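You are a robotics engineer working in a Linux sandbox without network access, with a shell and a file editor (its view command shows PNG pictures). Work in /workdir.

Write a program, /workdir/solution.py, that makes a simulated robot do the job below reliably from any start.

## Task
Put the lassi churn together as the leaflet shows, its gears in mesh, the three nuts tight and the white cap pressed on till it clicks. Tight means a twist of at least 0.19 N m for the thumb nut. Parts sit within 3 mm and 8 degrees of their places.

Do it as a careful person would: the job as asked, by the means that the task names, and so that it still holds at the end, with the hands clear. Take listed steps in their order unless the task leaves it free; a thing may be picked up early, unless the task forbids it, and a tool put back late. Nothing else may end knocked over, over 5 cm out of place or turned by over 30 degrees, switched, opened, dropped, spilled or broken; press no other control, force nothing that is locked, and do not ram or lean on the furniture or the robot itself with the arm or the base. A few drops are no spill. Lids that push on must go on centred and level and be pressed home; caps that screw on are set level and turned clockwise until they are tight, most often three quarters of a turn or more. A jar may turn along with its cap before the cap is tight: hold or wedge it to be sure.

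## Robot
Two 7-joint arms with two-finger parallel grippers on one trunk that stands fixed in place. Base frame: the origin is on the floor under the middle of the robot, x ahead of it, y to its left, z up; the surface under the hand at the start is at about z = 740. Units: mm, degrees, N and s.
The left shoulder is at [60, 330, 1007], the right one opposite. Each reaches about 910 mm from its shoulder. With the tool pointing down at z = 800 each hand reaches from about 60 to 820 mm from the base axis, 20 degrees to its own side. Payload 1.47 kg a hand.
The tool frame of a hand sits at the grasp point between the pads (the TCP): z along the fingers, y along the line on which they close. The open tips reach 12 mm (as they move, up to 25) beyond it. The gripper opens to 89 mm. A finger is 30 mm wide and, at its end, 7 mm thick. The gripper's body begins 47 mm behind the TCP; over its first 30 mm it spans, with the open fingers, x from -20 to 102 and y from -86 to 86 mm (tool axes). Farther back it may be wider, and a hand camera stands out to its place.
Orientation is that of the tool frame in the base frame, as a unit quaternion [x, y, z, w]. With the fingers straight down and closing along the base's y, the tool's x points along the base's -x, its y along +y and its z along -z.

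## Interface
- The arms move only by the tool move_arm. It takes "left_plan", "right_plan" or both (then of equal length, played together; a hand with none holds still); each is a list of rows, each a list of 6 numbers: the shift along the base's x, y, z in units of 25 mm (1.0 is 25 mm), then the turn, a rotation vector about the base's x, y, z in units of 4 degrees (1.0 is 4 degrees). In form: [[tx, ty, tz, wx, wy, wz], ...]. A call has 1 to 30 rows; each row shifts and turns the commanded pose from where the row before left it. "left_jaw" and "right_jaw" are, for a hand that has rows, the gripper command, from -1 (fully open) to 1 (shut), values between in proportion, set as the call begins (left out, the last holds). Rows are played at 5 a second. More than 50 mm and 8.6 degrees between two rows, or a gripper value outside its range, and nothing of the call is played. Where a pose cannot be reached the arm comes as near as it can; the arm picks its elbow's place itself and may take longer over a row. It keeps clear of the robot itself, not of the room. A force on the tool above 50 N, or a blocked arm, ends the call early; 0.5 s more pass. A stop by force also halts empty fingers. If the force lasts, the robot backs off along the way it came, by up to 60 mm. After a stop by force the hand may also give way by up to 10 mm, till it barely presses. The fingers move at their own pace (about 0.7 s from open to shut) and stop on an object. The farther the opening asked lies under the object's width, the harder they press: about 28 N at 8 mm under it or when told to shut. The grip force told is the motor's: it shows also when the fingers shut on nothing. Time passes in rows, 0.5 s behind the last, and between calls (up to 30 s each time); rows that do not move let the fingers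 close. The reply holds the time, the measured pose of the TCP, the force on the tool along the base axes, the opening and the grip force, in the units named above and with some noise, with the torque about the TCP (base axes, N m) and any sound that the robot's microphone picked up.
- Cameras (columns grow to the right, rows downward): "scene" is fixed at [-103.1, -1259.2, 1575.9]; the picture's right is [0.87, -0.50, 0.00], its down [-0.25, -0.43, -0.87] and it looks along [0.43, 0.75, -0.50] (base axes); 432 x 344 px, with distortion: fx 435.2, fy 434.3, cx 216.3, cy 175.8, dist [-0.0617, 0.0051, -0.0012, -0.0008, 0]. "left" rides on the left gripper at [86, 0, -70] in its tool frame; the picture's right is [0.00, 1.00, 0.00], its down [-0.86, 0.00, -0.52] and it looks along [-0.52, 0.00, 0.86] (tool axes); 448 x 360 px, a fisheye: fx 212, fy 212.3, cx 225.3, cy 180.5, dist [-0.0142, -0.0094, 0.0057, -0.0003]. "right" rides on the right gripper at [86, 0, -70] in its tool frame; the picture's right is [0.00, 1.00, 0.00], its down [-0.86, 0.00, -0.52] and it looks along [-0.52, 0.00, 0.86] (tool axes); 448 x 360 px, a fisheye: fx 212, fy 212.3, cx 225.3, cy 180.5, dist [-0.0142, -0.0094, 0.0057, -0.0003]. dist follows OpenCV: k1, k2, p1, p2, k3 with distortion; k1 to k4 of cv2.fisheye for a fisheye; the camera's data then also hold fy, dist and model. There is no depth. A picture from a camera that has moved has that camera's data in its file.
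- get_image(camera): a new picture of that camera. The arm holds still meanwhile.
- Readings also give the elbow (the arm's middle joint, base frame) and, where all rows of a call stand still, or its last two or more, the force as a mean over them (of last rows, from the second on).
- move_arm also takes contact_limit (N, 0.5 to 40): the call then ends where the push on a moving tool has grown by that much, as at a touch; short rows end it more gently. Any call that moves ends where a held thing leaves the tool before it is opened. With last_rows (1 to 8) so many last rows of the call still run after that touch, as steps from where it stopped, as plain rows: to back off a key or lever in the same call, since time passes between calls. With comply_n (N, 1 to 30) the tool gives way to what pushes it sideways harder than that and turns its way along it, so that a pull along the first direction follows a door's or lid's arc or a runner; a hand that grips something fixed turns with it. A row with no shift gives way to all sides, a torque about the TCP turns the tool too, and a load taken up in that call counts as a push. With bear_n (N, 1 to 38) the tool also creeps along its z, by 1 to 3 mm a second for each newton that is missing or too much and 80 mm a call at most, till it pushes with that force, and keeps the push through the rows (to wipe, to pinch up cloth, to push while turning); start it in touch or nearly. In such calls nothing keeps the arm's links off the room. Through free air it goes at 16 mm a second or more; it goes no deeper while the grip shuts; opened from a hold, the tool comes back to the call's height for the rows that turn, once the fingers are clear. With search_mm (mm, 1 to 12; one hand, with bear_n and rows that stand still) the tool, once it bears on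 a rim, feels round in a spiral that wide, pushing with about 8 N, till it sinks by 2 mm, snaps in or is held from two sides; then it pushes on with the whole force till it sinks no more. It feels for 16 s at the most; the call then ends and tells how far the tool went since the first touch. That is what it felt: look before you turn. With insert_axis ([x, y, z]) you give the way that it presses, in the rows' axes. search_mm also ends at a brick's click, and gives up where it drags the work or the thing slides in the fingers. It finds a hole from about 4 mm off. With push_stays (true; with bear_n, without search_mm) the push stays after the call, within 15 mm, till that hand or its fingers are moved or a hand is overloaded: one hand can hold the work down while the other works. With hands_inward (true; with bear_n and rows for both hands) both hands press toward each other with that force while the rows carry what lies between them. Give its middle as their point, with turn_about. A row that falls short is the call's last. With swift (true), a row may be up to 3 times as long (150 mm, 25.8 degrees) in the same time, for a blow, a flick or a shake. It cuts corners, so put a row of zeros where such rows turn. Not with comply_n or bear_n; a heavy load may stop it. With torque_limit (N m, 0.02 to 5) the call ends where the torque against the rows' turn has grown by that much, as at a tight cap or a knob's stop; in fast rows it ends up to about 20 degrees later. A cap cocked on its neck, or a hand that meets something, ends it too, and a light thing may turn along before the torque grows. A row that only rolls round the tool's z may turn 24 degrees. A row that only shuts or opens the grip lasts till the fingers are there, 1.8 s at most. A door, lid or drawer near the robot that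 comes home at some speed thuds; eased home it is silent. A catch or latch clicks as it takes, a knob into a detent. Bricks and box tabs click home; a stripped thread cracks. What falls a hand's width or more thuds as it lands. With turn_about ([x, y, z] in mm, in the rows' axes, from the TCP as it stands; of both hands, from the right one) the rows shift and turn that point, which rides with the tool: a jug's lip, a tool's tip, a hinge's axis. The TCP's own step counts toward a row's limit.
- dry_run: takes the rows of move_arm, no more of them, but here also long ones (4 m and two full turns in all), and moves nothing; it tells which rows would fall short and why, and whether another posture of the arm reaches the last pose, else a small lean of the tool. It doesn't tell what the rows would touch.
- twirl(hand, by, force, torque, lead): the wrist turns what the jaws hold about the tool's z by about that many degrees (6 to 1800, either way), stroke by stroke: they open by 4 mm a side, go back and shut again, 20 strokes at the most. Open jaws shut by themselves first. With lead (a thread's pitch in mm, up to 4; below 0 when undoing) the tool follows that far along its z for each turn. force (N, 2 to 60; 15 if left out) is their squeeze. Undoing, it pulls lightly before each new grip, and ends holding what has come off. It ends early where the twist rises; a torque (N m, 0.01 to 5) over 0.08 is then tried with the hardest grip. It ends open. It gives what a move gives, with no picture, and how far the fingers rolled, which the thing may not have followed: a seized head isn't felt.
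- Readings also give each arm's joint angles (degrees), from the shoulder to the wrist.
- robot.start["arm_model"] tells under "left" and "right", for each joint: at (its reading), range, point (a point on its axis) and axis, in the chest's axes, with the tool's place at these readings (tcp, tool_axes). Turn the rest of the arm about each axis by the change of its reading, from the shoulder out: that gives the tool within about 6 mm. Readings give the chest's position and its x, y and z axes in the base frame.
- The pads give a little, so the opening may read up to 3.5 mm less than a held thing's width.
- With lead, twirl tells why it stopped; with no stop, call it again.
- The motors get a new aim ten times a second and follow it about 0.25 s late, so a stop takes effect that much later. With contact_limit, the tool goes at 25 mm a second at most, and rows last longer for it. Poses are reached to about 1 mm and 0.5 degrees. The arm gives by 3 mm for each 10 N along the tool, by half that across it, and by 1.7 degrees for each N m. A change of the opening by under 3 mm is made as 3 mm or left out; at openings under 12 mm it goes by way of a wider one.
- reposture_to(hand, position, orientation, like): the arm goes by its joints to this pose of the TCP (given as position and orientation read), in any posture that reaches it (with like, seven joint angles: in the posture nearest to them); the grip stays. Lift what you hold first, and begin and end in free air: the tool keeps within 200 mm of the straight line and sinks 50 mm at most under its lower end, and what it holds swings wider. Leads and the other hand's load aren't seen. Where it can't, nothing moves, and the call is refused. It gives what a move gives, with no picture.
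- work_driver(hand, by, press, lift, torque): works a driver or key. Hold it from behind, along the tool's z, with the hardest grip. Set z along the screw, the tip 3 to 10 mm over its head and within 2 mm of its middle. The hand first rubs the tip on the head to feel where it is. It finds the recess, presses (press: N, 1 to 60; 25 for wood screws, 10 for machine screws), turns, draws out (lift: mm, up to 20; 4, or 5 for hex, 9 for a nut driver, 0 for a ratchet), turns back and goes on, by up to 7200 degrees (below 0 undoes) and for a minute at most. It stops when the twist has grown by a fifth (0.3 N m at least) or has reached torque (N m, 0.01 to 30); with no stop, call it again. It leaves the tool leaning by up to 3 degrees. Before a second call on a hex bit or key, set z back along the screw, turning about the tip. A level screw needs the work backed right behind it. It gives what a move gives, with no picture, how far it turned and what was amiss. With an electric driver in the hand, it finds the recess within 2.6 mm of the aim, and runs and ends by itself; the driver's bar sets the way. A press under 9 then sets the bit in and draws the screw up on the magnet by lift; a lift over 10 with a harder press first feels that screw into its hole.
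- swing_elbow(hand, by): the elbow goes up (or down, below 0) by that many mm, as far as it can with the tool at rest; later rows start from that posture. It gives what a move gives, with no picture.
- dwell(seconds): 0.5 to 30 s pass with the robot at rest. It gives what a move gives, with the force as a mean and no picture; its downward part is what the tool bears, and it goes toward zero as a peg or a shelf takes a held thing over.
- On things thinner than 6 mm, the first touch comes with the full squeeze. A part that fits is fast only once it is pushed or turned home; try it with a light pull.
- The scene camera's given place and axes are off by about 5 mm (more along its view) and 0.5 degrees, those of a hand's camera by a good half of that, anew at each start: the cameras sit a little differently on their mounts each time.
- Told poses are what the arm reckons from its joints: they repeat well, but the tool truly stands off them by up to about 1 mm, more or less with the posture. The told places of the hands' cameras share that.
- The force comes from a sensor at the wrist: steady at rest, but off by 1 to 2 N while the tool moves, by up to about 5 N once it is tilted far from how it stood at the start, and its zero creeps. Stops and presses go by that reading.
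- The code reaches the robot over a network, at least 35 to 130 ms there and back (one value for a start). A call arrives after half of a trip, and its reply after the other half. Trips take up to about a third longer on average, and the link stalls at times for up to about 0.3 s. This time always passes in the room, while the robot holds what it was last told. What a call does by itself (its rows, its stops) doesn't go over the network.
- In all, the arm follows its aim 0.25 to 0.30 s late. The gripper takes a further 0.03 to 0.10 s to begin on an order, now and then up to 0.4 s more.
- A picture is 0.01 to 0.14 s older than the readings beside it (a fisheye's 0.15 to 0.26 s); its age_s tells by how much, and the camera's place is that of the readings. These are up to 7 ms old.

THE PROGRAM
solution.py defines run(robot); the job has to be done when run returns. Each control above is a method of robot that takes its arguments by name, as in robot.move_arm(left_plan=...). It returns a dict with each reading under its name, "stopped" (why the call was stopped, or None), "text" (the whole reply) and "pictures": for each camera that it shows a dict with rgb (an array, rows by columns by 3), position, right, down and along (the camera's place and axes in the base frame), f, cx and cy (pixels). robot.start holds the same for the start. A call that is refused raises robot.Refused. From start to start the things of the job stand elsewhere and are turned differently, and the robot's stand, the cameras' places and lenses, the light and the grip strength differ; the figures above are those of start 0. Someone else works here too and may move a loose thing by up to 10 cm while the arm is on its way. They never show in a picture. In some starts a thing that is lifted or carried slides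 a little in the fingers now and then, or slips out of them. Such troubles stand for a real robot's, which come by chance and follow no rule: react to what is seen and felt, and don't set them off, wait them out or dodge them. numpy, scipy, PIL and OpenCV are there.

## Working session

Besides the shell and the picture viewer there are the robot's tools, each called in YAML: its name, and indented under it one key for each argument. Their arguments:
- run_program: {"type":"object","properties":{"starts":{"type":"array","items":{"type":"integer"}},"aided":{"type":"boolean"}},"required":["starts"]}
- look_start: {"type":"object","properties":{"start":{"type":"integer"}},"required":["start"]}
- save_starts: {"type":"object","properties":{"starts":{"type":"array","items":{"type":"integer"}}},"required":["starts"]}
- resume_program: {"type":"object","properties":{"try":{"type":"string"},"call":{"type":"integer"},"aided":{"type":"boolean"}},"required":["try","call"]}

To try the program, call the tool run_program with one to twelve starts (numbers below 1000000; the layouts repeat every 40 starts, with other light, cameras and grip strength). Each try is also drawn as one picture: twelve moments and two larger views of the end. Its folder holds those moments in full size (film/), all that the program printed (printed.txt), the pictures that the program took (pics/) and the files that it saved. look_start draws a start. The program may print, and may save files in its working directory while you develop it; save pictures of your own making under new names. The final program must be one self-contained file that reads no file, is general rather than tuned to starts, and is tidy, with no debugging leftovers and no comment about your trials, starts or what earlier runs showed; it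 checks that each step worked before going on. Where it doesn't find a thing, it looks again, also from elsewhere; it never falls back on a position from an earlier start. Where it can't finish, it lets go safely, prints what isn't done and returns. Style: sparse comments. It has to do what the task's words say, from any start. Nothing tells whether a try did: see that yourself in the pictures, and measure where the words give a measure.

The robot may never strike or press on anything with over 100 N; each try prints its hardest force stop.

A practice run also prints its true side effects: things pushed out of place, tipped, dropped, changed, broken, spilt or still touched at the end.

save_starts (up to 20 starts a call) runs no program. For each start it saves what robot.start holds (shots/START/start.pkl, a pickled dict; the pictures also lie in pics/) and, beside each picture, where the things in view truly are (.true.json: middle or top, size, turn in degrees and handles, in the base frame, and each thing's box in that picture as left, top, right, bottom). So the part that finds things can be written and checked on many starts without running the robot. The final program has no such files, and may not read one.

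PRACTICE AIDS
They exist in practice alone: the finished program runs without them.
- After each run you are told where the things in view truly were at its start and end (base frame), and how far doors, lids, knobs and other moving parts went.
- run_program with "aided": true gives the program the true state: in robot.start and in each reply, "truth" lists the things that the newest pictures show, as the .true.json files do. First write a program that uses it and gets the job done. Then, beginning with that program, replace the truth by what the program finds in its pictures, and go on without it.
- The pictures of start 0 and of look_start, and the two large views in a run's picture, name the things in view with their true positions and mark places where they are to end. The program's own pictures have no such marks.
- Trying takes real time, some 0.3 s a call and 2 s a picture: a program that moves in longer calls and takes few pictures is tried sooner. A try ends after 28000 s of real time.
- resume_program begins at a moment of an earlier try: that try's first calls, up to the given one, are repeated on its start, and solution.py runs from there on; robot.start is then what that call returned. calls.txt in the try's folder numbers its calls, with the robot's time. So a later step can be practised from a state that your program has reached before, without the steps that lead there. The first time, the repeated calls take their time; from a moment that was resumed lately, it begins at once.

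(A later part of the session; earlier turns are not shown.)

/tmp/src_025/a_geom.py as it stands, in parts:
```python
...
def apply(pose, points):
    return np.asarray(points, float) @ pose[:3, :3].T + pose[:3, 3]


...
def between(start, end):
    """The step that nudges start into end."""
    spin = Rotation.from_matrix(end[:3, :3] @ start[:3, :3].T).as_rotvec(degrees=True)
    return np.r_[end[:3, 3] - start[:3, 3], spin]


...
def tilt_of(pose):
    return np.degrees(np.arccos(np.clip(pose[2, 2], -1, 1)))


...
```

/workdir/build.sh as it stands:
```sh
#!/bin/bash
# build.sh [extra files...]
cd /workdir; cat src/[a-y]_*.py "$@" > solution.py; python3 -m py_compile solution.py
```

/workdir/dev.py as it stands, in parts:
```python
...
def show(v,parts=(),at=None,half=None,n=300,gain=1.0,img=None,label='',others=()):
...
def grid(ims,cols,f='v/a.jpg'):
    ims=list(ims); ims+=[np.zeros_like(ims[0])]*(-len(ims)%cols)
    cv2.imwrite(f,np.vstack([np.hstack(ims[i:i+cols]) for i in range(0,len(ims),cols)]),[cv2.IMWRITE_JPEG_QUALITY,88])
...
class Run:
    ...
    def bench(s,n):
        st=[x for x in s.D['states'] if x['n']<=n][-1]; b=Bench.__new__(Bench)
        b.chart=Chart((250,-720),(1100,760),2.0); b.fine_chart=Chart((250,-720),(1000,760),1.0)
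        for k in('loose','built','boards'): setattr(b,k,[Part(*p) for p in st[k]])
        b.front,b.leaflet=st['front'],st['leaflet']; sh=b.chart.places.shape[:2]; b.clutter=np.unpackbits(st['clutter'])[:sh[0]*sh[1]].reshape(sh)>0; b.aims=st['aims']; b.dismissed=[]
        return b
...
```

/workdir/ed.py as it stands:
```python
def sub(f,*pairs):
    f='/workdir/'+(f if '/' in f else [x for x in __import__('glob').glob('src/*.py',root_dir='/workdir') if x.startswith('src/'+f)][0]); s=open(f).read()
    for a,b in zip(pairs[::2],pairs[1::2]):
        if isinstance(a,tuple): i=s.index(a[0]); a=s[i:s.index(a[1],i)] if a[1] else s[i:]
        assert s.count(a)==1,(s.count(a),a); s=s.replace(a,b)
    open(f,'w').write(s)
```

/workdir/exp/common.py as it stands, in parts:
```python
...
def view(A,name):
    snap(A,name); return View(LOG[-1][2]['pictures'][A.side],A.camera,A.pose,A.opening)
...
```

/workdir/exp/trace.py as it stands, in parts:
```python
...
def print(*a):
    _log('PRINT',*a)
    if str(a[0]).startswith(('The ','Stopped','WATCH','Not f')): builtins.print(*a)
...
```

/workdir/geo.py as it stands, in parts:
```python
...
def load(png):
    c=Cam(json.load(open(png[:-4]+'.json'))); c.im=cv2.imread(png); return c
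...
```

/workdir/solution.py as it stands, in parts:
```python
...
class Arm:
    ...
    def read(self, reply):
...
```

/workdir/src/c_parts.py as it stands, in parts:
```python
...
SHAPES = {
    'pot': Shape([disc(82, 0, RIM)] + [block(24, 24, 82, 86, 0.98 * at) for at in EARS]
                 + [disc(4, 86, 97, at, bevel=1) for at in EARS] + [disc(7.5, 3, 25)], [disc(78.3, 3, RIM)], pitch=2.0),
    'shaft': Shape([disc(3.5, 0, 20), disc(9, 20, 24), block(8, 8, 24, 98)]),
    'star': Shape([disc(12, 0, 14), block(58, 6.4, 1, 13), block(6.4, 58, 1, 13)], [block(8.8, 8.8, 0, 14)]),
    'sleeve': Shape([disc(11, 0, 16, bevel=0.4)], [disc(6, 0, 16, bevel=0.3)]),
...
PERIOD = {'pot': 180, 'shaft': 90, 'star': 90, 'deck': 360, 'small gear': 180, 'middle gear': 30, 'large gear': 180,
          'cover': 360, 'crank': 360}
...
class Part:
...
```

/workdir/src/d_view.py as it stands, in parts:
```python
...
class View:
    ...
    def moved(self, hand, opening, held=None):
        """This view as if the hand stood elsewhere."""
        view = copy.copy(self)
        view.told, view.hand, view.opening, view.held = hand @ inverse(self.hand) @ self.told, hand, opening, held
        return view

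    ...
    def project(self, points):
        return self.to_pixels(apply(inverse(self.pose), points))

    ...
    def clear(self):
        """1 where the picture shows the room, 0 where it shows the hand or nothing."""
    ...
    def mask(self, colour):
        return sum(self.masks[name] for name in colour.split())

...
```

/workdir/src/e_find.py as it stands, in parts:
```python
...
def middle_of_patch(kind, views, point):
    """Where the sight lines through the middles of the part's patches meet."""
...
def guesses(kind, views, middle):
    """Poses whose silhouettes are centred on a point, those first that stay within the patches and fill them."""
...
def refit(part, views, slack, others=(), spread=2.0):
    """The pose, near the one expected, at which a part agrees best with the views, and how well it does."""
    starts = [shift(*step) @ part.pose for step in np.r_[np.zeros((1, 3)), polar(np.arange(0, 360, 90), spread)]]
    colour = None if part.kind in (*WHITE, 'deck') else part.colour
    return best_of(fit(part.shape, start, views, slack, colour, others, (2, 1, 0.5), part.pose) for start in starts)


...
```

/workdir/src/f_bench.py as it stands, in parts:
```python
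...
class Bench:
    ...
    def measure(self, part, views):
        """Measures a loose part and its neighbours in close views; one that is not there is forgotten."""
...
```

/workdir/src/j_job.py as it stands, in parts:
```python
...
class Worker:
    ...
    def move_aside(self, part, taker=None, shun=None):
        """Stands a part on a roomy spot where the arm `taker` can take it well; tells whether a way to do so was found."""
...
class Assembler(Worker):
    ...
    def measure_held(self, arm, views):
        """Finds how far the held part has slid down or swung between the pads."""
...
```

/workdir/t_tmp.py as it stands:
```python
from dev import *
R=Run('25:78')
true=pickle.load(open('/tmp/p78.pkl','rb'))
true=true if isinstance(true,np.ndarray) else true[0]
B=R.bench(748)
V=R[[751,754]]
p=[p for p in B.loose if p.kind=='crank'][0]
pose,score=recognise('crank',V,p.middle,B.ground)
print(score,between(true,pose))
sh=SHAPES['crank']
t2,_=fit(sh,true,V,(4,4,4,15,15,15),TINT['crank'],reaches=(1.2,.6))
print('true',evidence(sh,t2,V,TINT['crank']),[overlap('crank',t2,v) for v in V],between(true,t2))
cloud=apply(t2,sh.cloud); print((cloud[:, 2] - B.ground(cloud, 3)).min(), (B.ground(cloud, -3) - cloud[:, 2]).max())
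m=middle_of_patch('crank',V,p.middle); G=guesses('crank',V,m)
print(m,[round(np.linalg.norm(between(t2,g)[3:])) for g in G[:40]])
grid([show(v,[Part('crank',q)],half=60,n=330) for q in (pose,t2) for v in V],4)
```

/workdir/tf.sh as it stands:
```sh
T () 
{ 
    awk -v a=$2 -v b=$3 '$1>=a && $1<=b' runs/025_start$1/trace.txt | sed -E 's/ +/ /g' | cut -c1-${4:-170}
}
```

View /workdir/v/a.jpg

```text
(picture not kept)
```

```bash
cd /workdir && sed -n 1,58p src/e_find.py && sed -n 60,142p src/b_shape.py
```

```text
# ---------------------------------------------------------------- finding things

# Radius of the patch of colour that a part makes on a chart.
PATCH = {'star': 26, 'sleeve': 11, 'cap': 9, 'small gear': 16, 'middle gear': 19, 'large gear': 28, 'spacer': 8, 'nut': 12}
WHITE = 'sleeve', 'cap'
GREY = 'table steel white cream glass black'


def stencil(chart, layer, outline, yaws, count=1, border=8.0, contrast=1.0):
    """Where an outline covers most of a layer and its border least, as (score, level pose), the best first."""
    half = int((np.linalg.norm(outline, axis=1).max() + border) / chart.cell) + 4
    scores = []
    for yaw in yaws:
        inside = np.zeros((2 * half + 1,) * 2, np.uint8)
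        cv2.fillPoly(inside, [np.int32(np.round(apply(turn(z=yaw), lifted(outline, 0))[:, 1::-1] / chart.cell)) + half], 1)
        gap = ndimage.distance_transform_edt(1 - inside) * chart.cell
        around = (gap > 3) & (gap <= 3 + border)
        scores.append(cv2.filter2D(layer, -1, np.float32(inside / inside.sum() - contrast * around / around.sum())))
    best, found = np.max(scores, axis=0), []
    for _ in range(count):
        cell = np.unravel_index(np.argmax(best), best.shape)
        found.append((float(best[cell]), shift(*chart.places[cell]) @ turn(z=yaws[np.argmax([s[cell] for s in scores])])))
        best[np.linalg.norm(chart.places - chart.places[cell], axis=2) < 1.7 * np.linalg.norm(outline, axis=1).mean()] = -1
    return found


def spots(kind, chart, views, heights, bare):
    """Patches like this part's with bare ground around them, as (score, point), the best first."""
    found = []
    for z in heights:
        (layer,), _ = chart.lay(views, z, lambda view: [view.mask(PAINT[kind])])
        if kind == 'crank':
            patches = stencil(chart, layer, block(84, 16, 0, 0).outline, np.arange(0, 180, 12), 4)
        else:
            patches = stencil(chart, layer * (bare > 0.2), disc(PATCH[kind], 0, 0).outline, [0], 12, contrast=1.5)
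        for score, pose in patches:
            point = apply(pose, z * UP)
            found.append((score * min(1, chart.at(bare, point) / 0.55) * (1.6 if kind == 'star' else 1), point))
    found.sort(key=lambda spot: -spot[0])
    return [(score, point) for k, (score, point) in enumerate(found)
            if score > 0.12 and all(apart(point, other) > 1.5 * PATCH.get(kind, 25) for _, other in found[:k])]


def patch_rays(kind, view, point):
    """Sight lines near a point that show the part's colour, and how surely they do."""
    weights = view.mask(TINT[kind]) * view.clear
    pixels = np.argwhere(weights > 0.35)
    rays = view.rays(pixels[:, ::-1])
    near = np.linalg.norm(np.cross(rays, point - view.pose[:3, 3]), axis=1) < SHAPES[kind].radius + 5
    return rays[near], weights[tuple(pixels[near].T)]


def middle_of_patch(kind, views, point):
    """Where the sight lines through the middles of the part's patches meet."""
    for _ in range(3):
        normal, pull = 0.004 * np.eye(3), 0.004 * point
        for view in views:
            rays, weights = patch_rays(kind, view, point)
        self._map_heights()
        self._sample_edges()
        self.cloud = np.vstack([lifted(s.rim(3.0)[0], z) for s in solids
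                                for z in np.linspace(s.z0, s.z1, 2 + int((s.z1 - s.z0) / 6))])
        self.hull = self.cloud[ConvexHull(self.cloud).vertices]
        points = np.random.default_rng(0).uniform(self.low, self.high, (4000, 3))
        self.bulk = points[self.contains(points)][:300]

    def _footprint(self, prism, grow):
        mask = np.zeros(self.roof.shape[::-1], np.uint8)
        cv2.fillPoly(mask, [np.round((prism.outline - self.low[:2]) / self.cell * 16).astype(np.int32)], 1, shift=4)
        kernel = cv2.getStructuringElement(cv2.MORPH_ELLIPSE, (2 * round(self.SKIN / self.cell) + 1,) * 2)
        return (cv2.dilate if grow else cv2.erode)(mask, kernel).T > 0

    def _map_heights(self):
        size = np.ceil((self.high - self.low)[:2] / self.cell).astype(int) + 1
        self.floor, self.roof = np.full(size, 1e3, np.float32), np.full(size, -1e3, np.float32)
        for solid in self.solids:
            mask = self._footprint(solid, False)
            self.floor[mask], self.roof[mask] = np.minimum(self.floor[mask], solid.z0), np.maximum(self.roof[mask], solid.z1)
        for bore in self.bores:
            mask = self._footprint(bore, True)
            from_above = mask & (self.roof <= bore.z1 + 0.01)
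            self.roof[from_above] = np.minimum(self.roof[from_above], bore.z0)
            self.floor[mask & ~from_above] = bore.z1

    def contains(self, points):
        i = np.clip(((points[..., 0] - self.low[0]) / self.cell + 0.5).astype(int), 0, self.roof.shape[0] - 1)
        j = np.clip(((points[..., 1] - self.low[1]) / self.cell + 0.5).astype(int), 0, self.roof.shape[1] - 1)
        return (points[..., 2] < self.roof[i, j] - self.SKIN) & (points[..., 2] > self.floor[i, j] + self.SKIN)

    def _sample_edges(self):
        rows = []
        for prism, sense in [(s, 1) for s in self.solids] + [(b, -1) for b in self.bores]:
            rim, along = prism.rim(self.pitch)
            out = sense * along[:, ::-1] * [1, -1]
            for z, up in (prism.z0, -1), (prism.z1, 1):
                around = [self.contains(lifted(rim + side * out, z + rise)) for side in (-0.7, 0.7) for rise in (-0.6, 0.6)]
                real = np.sum(around, axis=0) % 2 == 1
                points = lifted(rim - prism.bevel * out, z - up * prism.bevel)
                rows.append(lifted(np.c_[points, lifted(along, 0)], prism.plain)[real])
            for corner in prism.corners():
                rows.append(np.array([[*corner, z, 0, 0, 1, prism.plain] for z in self._heights(prism)]).reshape(-1, 7))
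        self.fixed_edges = np.vstack(rows)

    def _heights(self, prism):
        return np.arange(prism.z0 + 1.2, prism.z1 - 1.0, self.pitch)

    def hit(self, eye, points, beyond=False):
        """Which of the sight lines to these points pass through the solid, before the point or also beyond it."""
        rays = unit(points - eye)
        near, far = box_span(eye, rays, self.low, self.high)
        near = np.maximum(near, 0)
        if not beyond:
            far = np.minimum(far, np.linalg.norm(points - eye, axis=1) - 1.0)
        result = far > near
        if result.any():
            near, far, rays = near[result], far[result], rays[result]
            steps = np.linspace(0, 1, int(np.clip((far - near).max() / 0.8, 3, 110)))
            depth = near[:, None] + (far - near)[:, None] * steps
            result[result] = self.contains(eye + rays[:, None] * depth[..., None]).any(axis=1)
        return result

    def edges(self, eye):
        """Edge points seen from eye, their directions, and the side (+1, -1) on which the part ends there, else 0."""
        rows = [self.fixed_edges]
        for prism in self.solids:
            if prism.circle and apart(eye, prism.circle[0]) > 1.05 * prism.circle[1]:
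                at, radius = prism.circle
                half = np.degrees(np.arccos(radius / apart(eye, at)))
                for way in polar(bearing(eye[:2] - at) + np.array([-half, half]))[:, :2]:
                    foot, lean = at + (radius + prism.flare[0]) * way, way * np.diff(prism.flare) / (prism.z1 - prism.z0)
                    side = [[*foot + (z - prism.z0) * lean, z, *lean, 1, prism.plain] for z in self._heights(prism)]
                    rows.append(np.reshape(side, (-1, 7)))
        rows = np.vstack(rows)
        across = np.cross(unit(rows[:, :3] - eye), rows[:, 3:6])
        keep = (np.linalg.norm(across, axis=1) > 0.3) & ~self.hit(eye, rows[:, :3])
        rows, across = rows[keep], 1.2 * unit(across[keep])
        left, right = (self.hit(eye, rows[:, :3] + s * across, True) for s in (-1, 1))
        keep = ~np.isin(rows[:, 2], self.rounded) | (left != right)
        return rows[keep, :3], rows[keep, 3:6], ((left * 1.0 - right) * rows[:, 6])[keep]
```

```bash
cd /workdir && python - <<'E'
from ed import sub
sub('e_',"< SHAPES[kind].radius + 5\n","< SHAPES[kind].radius + (28 if kind == 'crank' else 5)\n")
E
timeout 500 python t_tmp.py 2>&1 | tail -5; python -c "
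from dev import *
s=SHAPES['crank']; print(s.middle,s.radius,len(s.bulk))"; cat t_crank.py; cat t_rec.py both.sh
```

```text
0.33880913257598877 [-13.31  23.31   5.91  20.83  16.16 -17.25]
true 0.6461375796447771 [np.float32(0.82163876), np.float32(0.84255064)] [ 0.15  0.05  0.56 -0.29  0.08  0.  ]
-0.6075394893988459 0.5875894104290182
[575.51 153.9  757.9 ] [46, 117, 44, 74, 72, 53, 50, 72, 67, 58, 74, 122, 52, 75, 63, 94, 69, 136, 79, 81, 136, 120, 120, 53, 51, 146, 108, 76, 59, 91, 94, 157, 136, 111, 124, 40, 102, 70, 99, 96]
[33.8  0.  19.4] 47.99552062432494 300
exec(open('dev.py').read())
def mk(p):
    L,r1,r2,r3,top,aw,az=p
    return Shape([disc(10.5, 0, 12), block(L, aw, az, 12, (L/2, 0)), disc(r1, az, r2, (L, 0)), disc(r3, r2, top, (L, 0),bevel=1.0)], [block(8.8, 8.8, 0, 12)])
p=np.array([69,8.5,24,10.3,38,13.5,7.])
SHAPES['crank']=mk(p)
D=[]
for d in RUNS:
    A=loadrun(d); T=pickle.load(open(d+'/truth.pkl','rb'))
    for k,t in T.items():
        if KIND(k[0])=='crank':
            vs=[v for v in A if v.name==k]
            P_,s=recognise('crank',vs,np.array(t['centre']),lambda q,g=0:np.full(q.shape[:-1],745.+g))
            print(d,s,tilt_of(P_),t['tilt'],yaw_of(P_),t['yaw']); D.append([vs,P_])
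def score(p,keep=False):
    sh=mk(p); r=[fit(sh,P_,vs,(3,3,3,5,5,5),'red',reaches=(1.2,.6)) for vs,P_ in D]
    if keep:
        for d,x in zip(D,r): d[1]=x[0]
    return np.mean([x[1] for x in r])
best=score(p,True)
for st in 1,1,.5,.5:
    for i in range(len(p)):
        for sg in 1,-1:
            q=p.copy(); q[i]+=sg*st; s=score(q)
            if s>best: best,p=s,q; break
    best=score(p,True); print(p,best)
sh=mk(p)
grid([show(v,[P(sh,P_)],n=330,gain=1.3) for vs,P_ in D for v in vs],4)
from cases import *
import dev
C=[c for c in cases() if np.linalg.norm(c['err'])<15]
C=[c for k,c in enumerate(C) if c['T']>3 or k%7==0]
seen={}; D=[]
for c in C:
    key=(c['d'],c['kind'],tuple((c['true']/10).round()),c['T']//10); seen[key]=seen.get(key,0)+1
    if seen[key]<=(5 if c['T']!=180 else 1): D.append(c)
ims=[]; t0=time.time(); n=0; E=[]
for c in D[int(sys.argv[1])::2]:
    R,kind=c['R'],c['kind']; vs=R[c['views']]; B=R.bench(c['n'])
    p,s=recognise(kind,vs,c['true']+[3,-3,0],B.ground); err=np.linalg.norm(apply(p,SHAPES[kind].middle)-c['true']); t=tilt_of(p); n+=1
    dy=wrap(yaw_of(p)-c['yaw'],{180:90}.get(PERIOD[kind],PERIOD[kind])) if kind in PERIOD and c['T']<60 else 0
    dt=min(abs(t-c['T']),abs(180-t-c['T']) if kind in REVERSIBLE else 999); E.append((err,dt,s))
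    if dt>4 or err>2.8 or abs(dy)>4 or s<.8:
        print(f"{c['d']} {c['n']} {kind} {t:.0f}/{c['T']} e{err:.1f} y{dy:.0f} s{s:.2f} (was {c['t']:.0f} s{c['s']})")
        ims+=[show(v,[Part(kind,p)],n=170,gain=1.3,label=f"{c['d']} {t:.0f}/{c['T']}") for v in vs]
    R.cache.clear()
print(n,'cases',round((time.time()-t0)/n,1),'s each',np.median(E,axis=0))
pickle.dump(ims,open(f'/tmp/ims{sys.argv[1]}.pkl','wb'))
export OMP_NUM_THREADS=1 OPENBLAS_NUM_THREADS=1; rm -f v/a.jpg /tmp/ims?.pkl; timeout 560 python3 $1 0 & timeout 560 python3 $1 1; wait
python3 -c "
exec(open('dev.py').read())
a=sum((pickle.load(open(f'/tmp/ims{i}.pkl','rb')) for i in (0,1)),[]); grid(a[:80],1400//a[0].shape[1])"
```

```bash
cd /workdir && cat > t_tmp2.py <<'E'
from dev import *
R=Run('25:78')
true=pickle.load(open('/tmp/p78.pkl','rb'))
true=true if isinstance(true,np.ndarray) else true[0]
B=R.bench(748)
V=R[[751,754]]
p=[p for p in B.loose if p.kind=='crank'][0]
m=middle_of_patch('crank',V,p.middle); G=guesses('crank',V,m)
d=np.array([np.linalg.norm(between(true,g)[3:]) for g in G])
sh=SHAPES['crank']
for k in np.argsort(d)[:6]: print(k,d[k],apply(G[k],sh.middle)-apply(true,sh.middle))
print(Rotation.from_matrix(true[:3,:3]).as_euler('ZYX',degrees=True),len(G))
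k=np.argmin(d)
grid([show(v,[Part('crank',q)],half=60,n=330,img=np.dstack([v.mask('red')*255]*3)) for q in (G[0],G[k]) for v in V],4)
E
timeout 500 python t_tmp2.py 2>&1 | tail -8
```

```text
229 6.557569271115652 [6.34 6.83 2.81]
269 7.011737984586095 [6.04 7.97 1.92]
779 10.429362998331849 [7.78 7.76 3.22]
179 11.280951394030525 [4.34 7.27 3.29]
75 11.489106430682154 [6.48 7.67 1.84]
40 12.048905648063316 [5.78 7.79 0.73]
[ 62.68 -11.68  94.9 ] 3000
```

View /workdir/v/a.jpg

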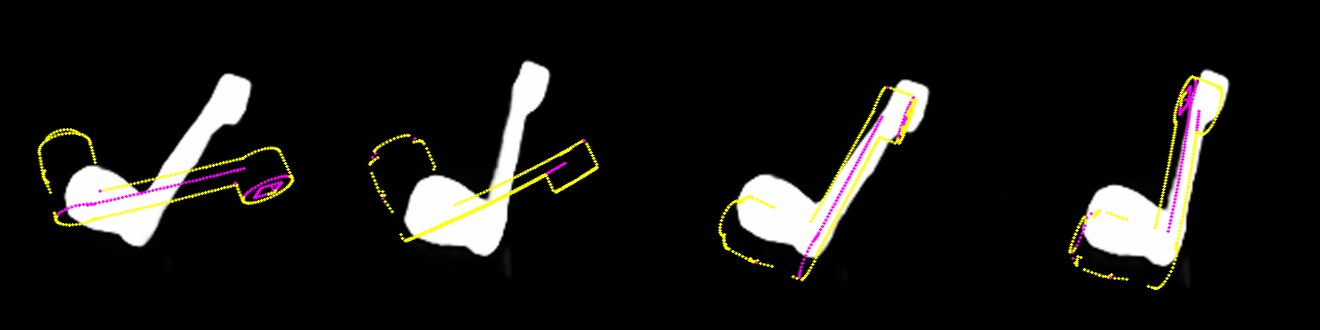

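```bash
cd /workdir && python -c "
from dev import *
s=SHAPES['crank']; print(s.bulk.min(0),s.bulk.max(0),s.bulk.mean(0),s.low,s.high,(s.bulk[:,2]>13).mean())"; sed -n 1,60p src/b_shape.py; grep -n "bulk" src/*.py | cut -c1-170
```

```text
[-8.95 -9.2   0.78] [76.85  9.51 37.77] [47.5   0.25 17.45] [-11.1  -11.07  -1.  ] [78.7  11.07 39.8 ] 0.5266666666666666
# ---------------------------------------------------------------- solid models

class Prism:
    """A counter-clockwise outline drawn out from height z0 to z1."""

    def __init__(self, outline, z0, z1, bevel=0.0, flare=(0, 0), plain=True):
        self.outline = np.array(outline, float)[:, :2]
        self.z0, self.z1, self.bevel = z0, z1, bevel
        self.flare = flare  # how much wider it looks at its foot and at its top
        self.plain = plain  # has the part's own colour
        self.circle = None
        self.middle = np.r_[self.outline.mean(axis=0), (z0 + z1) / 2]

    def rim(self, pitch):
        """Evenly spaced points on the outline, and its direction at them."""
        sides = np.roll(self.outline, -1, axis=0) - self.outline
        ends = np.r_[0, np.cumsum(np.linalg.norm(sides, axis=1))]
        count = max(16, int(ends[-1] / pitch))
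        along = (np.arange(count) + 0.5) * ends[-1] / count
        k = np.searchsorted(ends, along) - 1
        return self.outline[k] + unit(sides[k]) * (along - ends[k])[:, None], unit(sides[k])

    def corners(self):
        sides = unit(np.roll(self.outline, -1, axis=0) - self.outline)
        return self.outline[(sides * np.roll(sides, 1, axis=0)).sum(axis=1) < 0.7]


def disc(radius, z0, z1, at=(0, 0), **more):
    prism = Prism(polar(np.linspace(0, 360, int(32 + radius), endpoint=False), radius)[:, :2] + at[:2], z0, z1, **more)
    prism.circle = np.array(at[:2], float), radius
    return prism


def block(length, width, z0, z1, at=(0, 0), **more):
    return Prism(np.array([[1, 1], [-1, 1], [-1, -1], [1, -1]]) * [length / 2, width / 2] + at[:2], z0, z1, **more)


def plate(circles, z0, z1, **more):
    points = np.vstack([polar(np.arange(0, 360, 4.0), r)[:, :2] + at[:2] for at, r in circles])
    return Prism(cv2.convexHull(points.astype(np.float32))[:, 0], z0, z1, **more)


def lifted(points, z):
    return np.c_[points, np.broadcast_to(z, len(points))]


class Shape:
    """Prisms with bores, kept as edge samples and as a map of the heights between which they are solid."""
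    SKIN = 0.3

    def __init__(self, solids, bores=(), pitch=1.3, rounded=()):
        self.solids, self.bores, self.pitch = solids, bores, pitch
        self.rounded = rounded  # the heights of shoulders that show only in silhouette
        corners = np.vstack([lifted(s.outline, z) for s in solids for z in (s.z0, s.z1)])
        self.low, self.high = corners.min(axis=0) - 1, corners.max(axis=0) + 1
        self.middle = (self.low + self.high) / 2
        self.radius = np.linalg.norm(corners - self.middle, axis=1).max()
        self.girth = np.linalg.norm((corners - self.middle)[:, :2], axis=1).max()
        self.cell = 0.15 if self.radius < 60 else 0.3
        self._map_heights()
src/b_shape.py:66:        self.bulk = points[self.contains(points)][:300]
src/e_find.py:70:    points = np.einsum('kij,nj->kni', poses[:, :3, :3], shape.bulk - shape.middle)
src/e_find.py:216:        pixels = view.project(places[:, None] + apply(pose, np.r_[shape.bulk[:10], points]))
src/e_find.py:241:            bulk = apply(trial, shape.bulk[:60])
src/e_find.py:242:            grey = [(view.shows(bulk, others) * sample(view.mask(GREY), view.project(bulk[None]))).mean() for view in near]
src/j_job.py:137:            around = np.r_[middle + polar(ANY_WAY, girth + 12), apply(part.pose, part.shape.bulk[:24])]
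src/j_job.py:640:            views = self.look_at(arm, [shift(z=10) @ arm.aim], apply(part.pose, part.shape.bulk[:40]), bench.built[:1])
```

```bash
cd /workdir && python - <<'E'
from ed import sub
sub('e_',"< SHAPES[kind].radius + (28 if kind == 'crank' else 5)\n","< SHAPES[kind].radius + (15 if kind == 'crank' else 5)\n",
"view.project(np.random.default_rng(0).permutation(rays)[:50]))","view.project(view.pose[:3, 3] + np.random.default_rng(0).permutation(rays)[:50]))")
E
timeout 500 python t_tmp2.py 2>&1 | tail -8;timeout 500 python t_tmp.py 2>&1 | tail -5; grep -n "def project" -A14 src/d_view.py
```

```text
30 6.557569271115652 [6.34 6.83 2.81]
37 7.011737984586095 [6.04 7.97 1.92]
233 10.429362998331849 [7.78 7.76 3.22]
31 11.280951394030525 [4.34 7.27 3.29]
2 11.489106430682154 [6.48 7.67 1.84]
1 12.048905648063316 [5.78 7.79 0.73]
[ 62.68 -11.68  94.9 ] 3000
1.063714623451233 [ 0.16  0.04  0.54 -0.22  0.12  0.03]
true 0.6461375796447771 [np.float32(0.82163876), np.float32(0.84255064)] [ 0.15  0.05  0.56 -0.29  0.08  0.  ]
-0.6075394893988459 0.5875894104290182
[575.51 153.9  757.9 ] [40, 12, 12, 160, 22, 171, 42, 122, 13, 22, 124, 168, 40, 44, 41, 100, 158, 166, 120, 143, 15, 162, 103, 78, 156, 21, 127, 20, 76, 47, 6, 11, 169, 105, 24, 14, 15, 7, 42, 175]
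105:    def project(self, points):
106-        return self.to_pixels(apply(inverse(self.pose), points))
107-
108-    def rays(self, pixels):
109-        flat = (np.asarray(pixels, float) - self.centre) / self.focal
110-        angle = seen = np.linalg.norm(flat, axis=-1, keepdims=True) + 1e-9
111-        for _ in range(5):
112-            angle = seen / np.polyval(self.lens, angle ** 2)
113-        return np.concatenate([flat / seen * np.sin(angle), np.cos(angle)], axis=-1) @ self.pose[:3, :3].T
114-
115-    def on_plane(self, pixels, z):
116-        eye, rays = self.pose[:3, 3], self.rays(pixels)
117-        return eye + rays * (z - eye[2]) / np.minimum(rays[..., 2:], -1e-3)
118-
119-    @functools.cached_property
```

```bash
cd /workdir && cat > t_tmp.py <<'E'
from dev import *
R=Run('25:78')
B=R.bench(748)
V=R[[751,754]]
p=[p for p in B.loose if p.kind=='crank'][0]
B.measure(p,V)
class Rb: start=pickle.load(open('shots/25/start.pkl','rb')); Refused=ValueError
J=Assembler(Rb()); J.bench=B
J.pick_up=lambda arm,part,grip: print('pick',arm.side,grip.width,(part.pose@grip.hold)[:3,3],'tool z',(part.pose@grip.hold)[:3,2])
J.set_down=lambda arm,goal: print('set',goal[:3,3],tilt_of(goal))
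t=time.time()
print(tilt_of(p.pose),J.move_aside(p,J.left),time.time()-t)
E
timeout 200 python t_tmp.py 2>&1 | tail; bash both.sh t_rec.py 2>&1 | tail -40
```

```text
pick left 19 [598.59 162.53 782.18] tool z [-0.47  0.17 -0.87]
set [554.   252.   750.09] 1.9999999999999472
94.80975149286046 True 1.2649266719818115
020:42 758 cap 0/0 e1.7 y0 s0.75 (was 0 s0.86)
025:50 512 spacer 85/90 e1.9 y0 s0.98 (was 85 s0.97)
54 cases 3.8 s each [1.35 0.17 1.15]
021:49 430 spacer 85/90 e2.3 y0 s1.02 (was 85 s1.02)
021:53 320 small gear 21/22 e1.0 y-1 s0.79 (was 47 s0.52)
021:75 874 crank 6/6 e2.9 y0 s1.17 (was 6 s1.14)
025:65 1051 cap 88/88 e1.6 y0 s0.79 (was 88 s0.79)
54 cases 4.6 s each [1.31 0.09 1.16]
```

```bash
cd /workdir && cat exp/trace.py && cat > t_tmp.py <<'E'
from dev import *
class A: pass
for d in (['25:66','25:60'],['25:65','25:52'])[int(sys.argv[1])]:
    R=Run(d); ns=sorted(R.meta); last=None
    for n in ns:
        (n_,side,hand,w,held),f=R.meta[n]
        if not held: last=None; continue
        v=R[n]
        if last!=held[0]:
            last=held[0]; a=A(); a.held=Part(*held); cnt=0
            pose,a.clarity=refit(a.held,[v.moved(np.eye(4),w)],(1.5,1.5,.1,.1,.1,2 if last in PERIOD else .1),spread=1)
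            continue
        cnt+=1
        if cnt!=2: continue
        a.held=Part(*held); a.opening=w; a.aim=hand; before=a.held.pose
        try: Assembler.measure_held(None,a,[v]); e=between(before,a.held.pose)
        except Mishap as m: print(d,n,m); continue
        if abs(e[:3]).max()>0.7 or abs(e[3:]).max()>2 or last=='crank': print(d,n,last,e)
        R.cache.clear()
E
export OMP_NUM_THREADS=1 OPENBLAS_NUM_THREADS=1; (timeout 300 python t_tmp.py 0 & timeout 300 python t_tmp.py 1; wait) 2>&1 | tail -40
```

```text
# ---- dev tracing (never in the final program)
import builtins,pickle,time,traceback
np.set_printoptions(precision=1,suppress=True,linewidth=200)
_S=dict(t=0,n=0,truth={},depth=0,views=[],t0=time.time(),job=None)
def _log(*a):
    with open('trace.txt','a') as f: builtins.print(f"{_S['n']:4d} {_S['t']:5.0f} "+' '*_S['depth'],*a,file=f)
def print(*a):
    _log('PRINT',*a)
    if str(a[0]).startswith(('The ','Stopped','WATCH','Not f')): builtins.print(*a)
def _p(p): return f"{p[:3,3]} y{yaw_of(p):.1f} t{tilt_of(p):.1f}"
def _h(p): return f"{p[:3,3]} h{heading_of(p):.0f} t{180-tilt_of(p):.0f}"
_KIND=lambda n:{'gear deck':'deck','gear cover':'cover'}.get(n,n if n.endswith('gear') else n.split()[-1])
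def _err(kind,pose):
    m=SHAPES[kind].middle.copy()
    if kind=='deck': m[2]=10
    m=apply(pose,m); c=[t for t in _S['truth'] if _KIND(t['name'])==kind]
    if not c: return ''
    t=min(c,key=lambda t:np.linalg.norm(m-t['centre']))
    return f" ERR{m-t['centre']} y{wrap(yaw_of(pose)-t['yaw'],min(PERIOD[kind],90) if kind in TEETH else PERIOD.get(kind,1e-3)):.1f} T{t['tilt']}"
class _Robot:
    def __init__(s,r): s.r=r; s.start=r.start; s.Refused=r.Refused
    def __getattr__(s,name):
        def call(**k):
            try: o=getattr(s.r,name)(**k)
            except s.Refused as e: _log('REFUSED',name,e); raise
            _S['o']=o if 'time_s' in o and name!='get_image' else _S.get('o'); _S['n']+=1; _S['t']=o.get('time_s',_S['t'])
            if name=='get_image' and 'truth' in o: _S['truth']=o['truth']
            x=' | '.join(l for l in o['text'].split('\n') if l.strip() and not l.startswith(('left_','right_','chest','time_s','left joints','right joints','stops so far')))
            x=x.replace('the force on the tool changed by as much as was asked','touch').replace("; the commanded pose now lies on the row's line, as far along as the tool got",'').replace('; the commanded pose is now the measured one','')
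            if x and name!='get_image' and not x.endswith('hand): touch') or 'heard' in x: _log('  >',name,{a:b for a,b in k.items() if not a.endswith('plan') and name!='reposture_to'},x[:300])
            return o
        return call
def _wrap(cls,name,before=None,after=None):
    g=globals() if cls is None else None; f=g[name] if g else getattr(cls,name)
    def w(*a,**k):
        if before and (x:=before(*a,**k)): _log(name,x)
        _S['depth']+=1
        try: r=f(*a,**k)
        finally: _S['depth']-=1
        if after: _log(name,'=>',after(r,*a,**k))
        return r
    if g: g[name]=w
    else: setattr(cls,name,w)
_look=Arm.look
def _look2(s):
    v=_look(s); v.n=_S['n']; _S['views'].append((v.n,s.side,v.hand,v.opening,v.held and (v.held.kind,v.held.pose))); return v
Arm.look=_look2
_ns=lambda vs:[getattr(v,'n',0) for v in vs]
_F=[]
def _fit(kind,pose,views): _F.append((_S['n'],kind,pose,_ns(views),bool(views) and np.allclose(views[0].hand,np.eye(4)))); return ''
def _save():
    j=_S['job']; pickle.dump(dict(views=_S['views'],fits=_F,cams={a.side:(a.camera.mount,a.camera.cast) for a in j.arms},states=_S.get('states')),open('dbg.pkl','wb'))
def _state(s,kind):
    b=s.bench; pk=lambda L:[(p.kind,p.pose,p.sure) for p in L]
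    _S.setdefault('states',[]).append(dict(n=_S['n'],kind=kind,loose=pk(b.loose),built=pk(b.built),boards=pk(b.boards),front=b.front,leaflet=b.leaflet,clutter=np.packbits(b.clutter),aims=[a.aim for a in s.arms])); _save(); return f"{kind} real {time.time()-_S['t0']:.0f}"
_wrap(Assembler,'see_through',lambda s,k:'======== '+_state(s,k))
_wrap(Assembler,'slide_pot',lambda s,*a:(s.strain(s.bench.pot.pose),a),lambda r,s,*a:_p(s.bench.pot.pose))
_wrap(Assembler,'fish_out',lambda s,p:p.kind,lambda r,s,p:[p.kind for p in s.bench.built])
_wrap(None,'scan',None,lambda r,k,v,*a:f"{k} {_ns(v)[:2]} {_p(r[0])} s{r[1]:.2f}{_err(k,r[0])}{_fit(k,r[0],v[:2])}")
_wrap(Worker,'survey',lambda s:'',lambda r,s:[(p.kind,p.middle[:2].round().tolist()) for p in s.bench.loose])
_wrap(Worker,'begin',lambda s:_S.update(job=s),lambda r,s:[(p.kind,p.middle[:2].round().tolist()) for p in s.bench.built+s.bench.loose])
_wrap(Worker,'locate',None,lambda r,s,k:_state(s,k))
_wrap(Worker,'take',lambda s,a,p,g:f"{a.side} {p.kind} {_h(p.pose@g.approach)} skew {between(p.pose@g.hold,p.pose@g.approach)[5]:.0f} hold {_h(g.hold)} w{g.width} o{g.opening}",lambda r,s,a,p,g:f"w{a.opening} F{a.force} grip {_S['o'][a.side+'_grip_force']}")
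_wrap(Worker,'set_down',lambda s,a,g:_p(g)+' tool '+_h(g@a.grip.hold))
_wrap(Worker,'lower',None,lambda r,s,a,*x,**k:f"{r:.1f} at {_h(a.pose)} F{a.force}")
_wrap(Assembler,'insert',lambda s,a,seat:f"{_p(seat)} mouth {s.mouth(a.held.kind)[:2]} off {(a.pose-a.aim)[:3,3]}",lambda r,*a:r)
_wrap(Assembler,'prove_tight',None,lambda r,s,a,w,t:f"{r} {t:.3f} {_h(a.pose)}")
_wrap(Assembler,'measure_held',lambda s,a,v:_S.update(hp=a.held.pose) or '',lambda r,s,a,v:f"d{between(_S['hp'],a.held.pose)}"+_err(a.held.kind,v[-1].hand@a.held.pose)+_fit(a.held.kind,v[-1].hand@a.held.pose,v[-1:]))
_wrap(None,'find_plate',None,lambda r,k,c,v,*a:f"{k} {_p(r[0])} s{r[1]:.2f}")
_wrap(Assembler,'confirm',lambda s,a,p:'')
_roll=Arm.roll
def _roll2(a,angle,**k):
    r=_roll(a,angle,**k)
    if angle>0: _log(f"roll {angle:.0f} {_h(a.pose)} F{a.force} w{a.opening}")
    return r
Arm.roll=_roll2
_wrap(None,'recognise',None,lambda r,k,v,*a:f"{k} {_ns(v)} {_p(r[0])} s{r[1]:.2f}{_err(k,r[0])}{_fit(k,r[0],v)}")
def _rf(r,p,v,*a,**k):
    held=np.allclose(v[0].hand,np.eye(4)); w=_S['views'][-1][2]@r[0] if held else r[0]
    return f"{'HELD '*held}{p.kind} {_ns(v)} d{between(p.pose,r[0])} s{r[1]:.2f}"+(f" ov{max(overlap(p.kind,r[0],x) for x in v):.2f}" if p.kind in PATCH and not held else '')+_err(p.kind,w)+_fit(p.kind,r[0],v)
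_wrap(None,'refit',None,_rf)
_untraced=run
def run(robot):
    try: _untraced(_Robot(robot))
    except Exception: _log(traceback.format_exc()); builtins.print(traceback.format_exc()[-600:])
    finally:
        _log('END real',round(time.time()-_S['t0'])); _save()
25:65 121 shaft [ 0.02  0.01 -0.    0.    0.    2.65]
25:65 303 small gear [ 0.22 -0.98  0.    0.   -0.    0.26]
25:65 441 spacer [-0.   -0.76  0.   -0.    0.    0.  ]
25:65 512 cover [ 0.22  1.77  0.   -0.   -0.    0.76]
25:65 818 crank [-0.24 -1.55 -0.   -0.    0.    0.37]
25:65 1029 crank [ 0.17 -0.51  0.   -0.   -0.    0.07]
25:52 141 sleeve [-0.   -0.06 -1.7   0.    0.    0.  ]
25:52 218 deck [-0.99  0.43 -0.    0.   -0.   -0.17]
25:52 351 the large gear has slid in the fingers
25:52 526 cover [-0.07 -0.38 -0.47  0.03  3.2   0.65]
25:52 825 crank [-0.23 -0.51 -0.   -0.    0.   -0.13]
25:66 156 star [-1.69 -0.22  1.21  0.01  0.01  0.49]
25:66 327 small gear [ 0.24 -0.93  0.01 -0.   -0.   -0.29]
25:66 366 middle gear [0.07 0.94 0.   0.   0.   0.03]
25:66 888 crank [-0.08  0.71  0.    0.    0.   -0.32]
25:60 96 shaft [-0.43  0.06  1.88 -0.01  0.32  0.01]
25:60 338 deck [ 1.63 -0.04  1.    0.18  0.7  -2.04]
25:60 585 cover [ 0.17  1.1  -0.    0.   -0.   -0.46]
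25:60 857 the crank has slid in the fingers
25:60 889 crank [-0.16  0.12 -0.   -0.    0.   -0.12]
25:60 1098 crank [ 0.06 -0.29  0.   -0.    0.    0.14]
```

```bash
cd /workdir && . ./tf.sh; T 52 340 356 170; T 60 848 862 170; ./build.sh exp/trace.py exp/watch.py; python -c "import ast;ast.parse(open('solution.py').read())"; cat exp/watch.py; rm -rf /tmp/src_026; cp -r src /tmp/src_026
```

```text
 340 521 take => w16.0 F[-0.4 -0.1 0.4] grip 25.9
 342 522 refit => HELD large gear [342] d[-0.3 -1. 0. 0. -0. 0.1] s0.38 ERR[ 0. 1.4 -0.5] y0.1 T0
 351 533 refit => deck [348, 351] d[-0.5 0.8 -0. 0.1 -0.1 -0.2] s0.67 ERR[-0.4 1.9 -1. ] y0.0 T0
 351 533 refit => middle gear [348, 351] d[ 0.5 -0.4 -0. -0. 0. -0. ] s0.54 ov0.88 ERR[-0.3 1.7 -0. ] y-0.1 T0
 351 533 PRINT large gear: the large gear has slid in the fingers
 351 533 set_down [ 554. -252. 749.8] y88.4 t0.0 tool [ 554. -252. 786.8] h-137 t0
 354 539 PRINT large gear: the large gear slipped out of the fingers
 849 1356 refit => HELD crank [849] d[-0.2 -0.3 0. 0. 0. 0.2] s0.49 ERR[ 0.3 -0.8 3.3] y-1.0 T6
 857 1366 refit => deck [854, 857] d[-0.2 -2.8 0.3 0. -0. -0.4] s0.59 ERR[ 0.1 -1.5 -0.7] y0.1 T0
 857 1366 PRINT crank: the crank has slid in the fingers
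 857 1366 set_down [560. 318. 749.9] y173.5 t0.0 tool [560. 318. 777.4] h173 t0
 861 1377 lower => 0.3 at [560.3 318.5 777.7] h174 t0 F[0.6 0.2 0.9]


_plain_run=run
class _TooLong(BaseException): pass
def run(robot):
    import threading,ctypes
    me=threading.get_ident()
    dog=threading.Timer(globals().get('LIMIT',5400),lambda:ctypes.pythonapi.PyThreadState_SetAsyncExc(ctypes.c_ulong(me),ctypes.py_object(_TooLong))); dog.daemon=True; dog.start()
    try: _plain_run(robot)
    except _TooLong: print('WATCHDOG')
    finally: dog.cancel()
```

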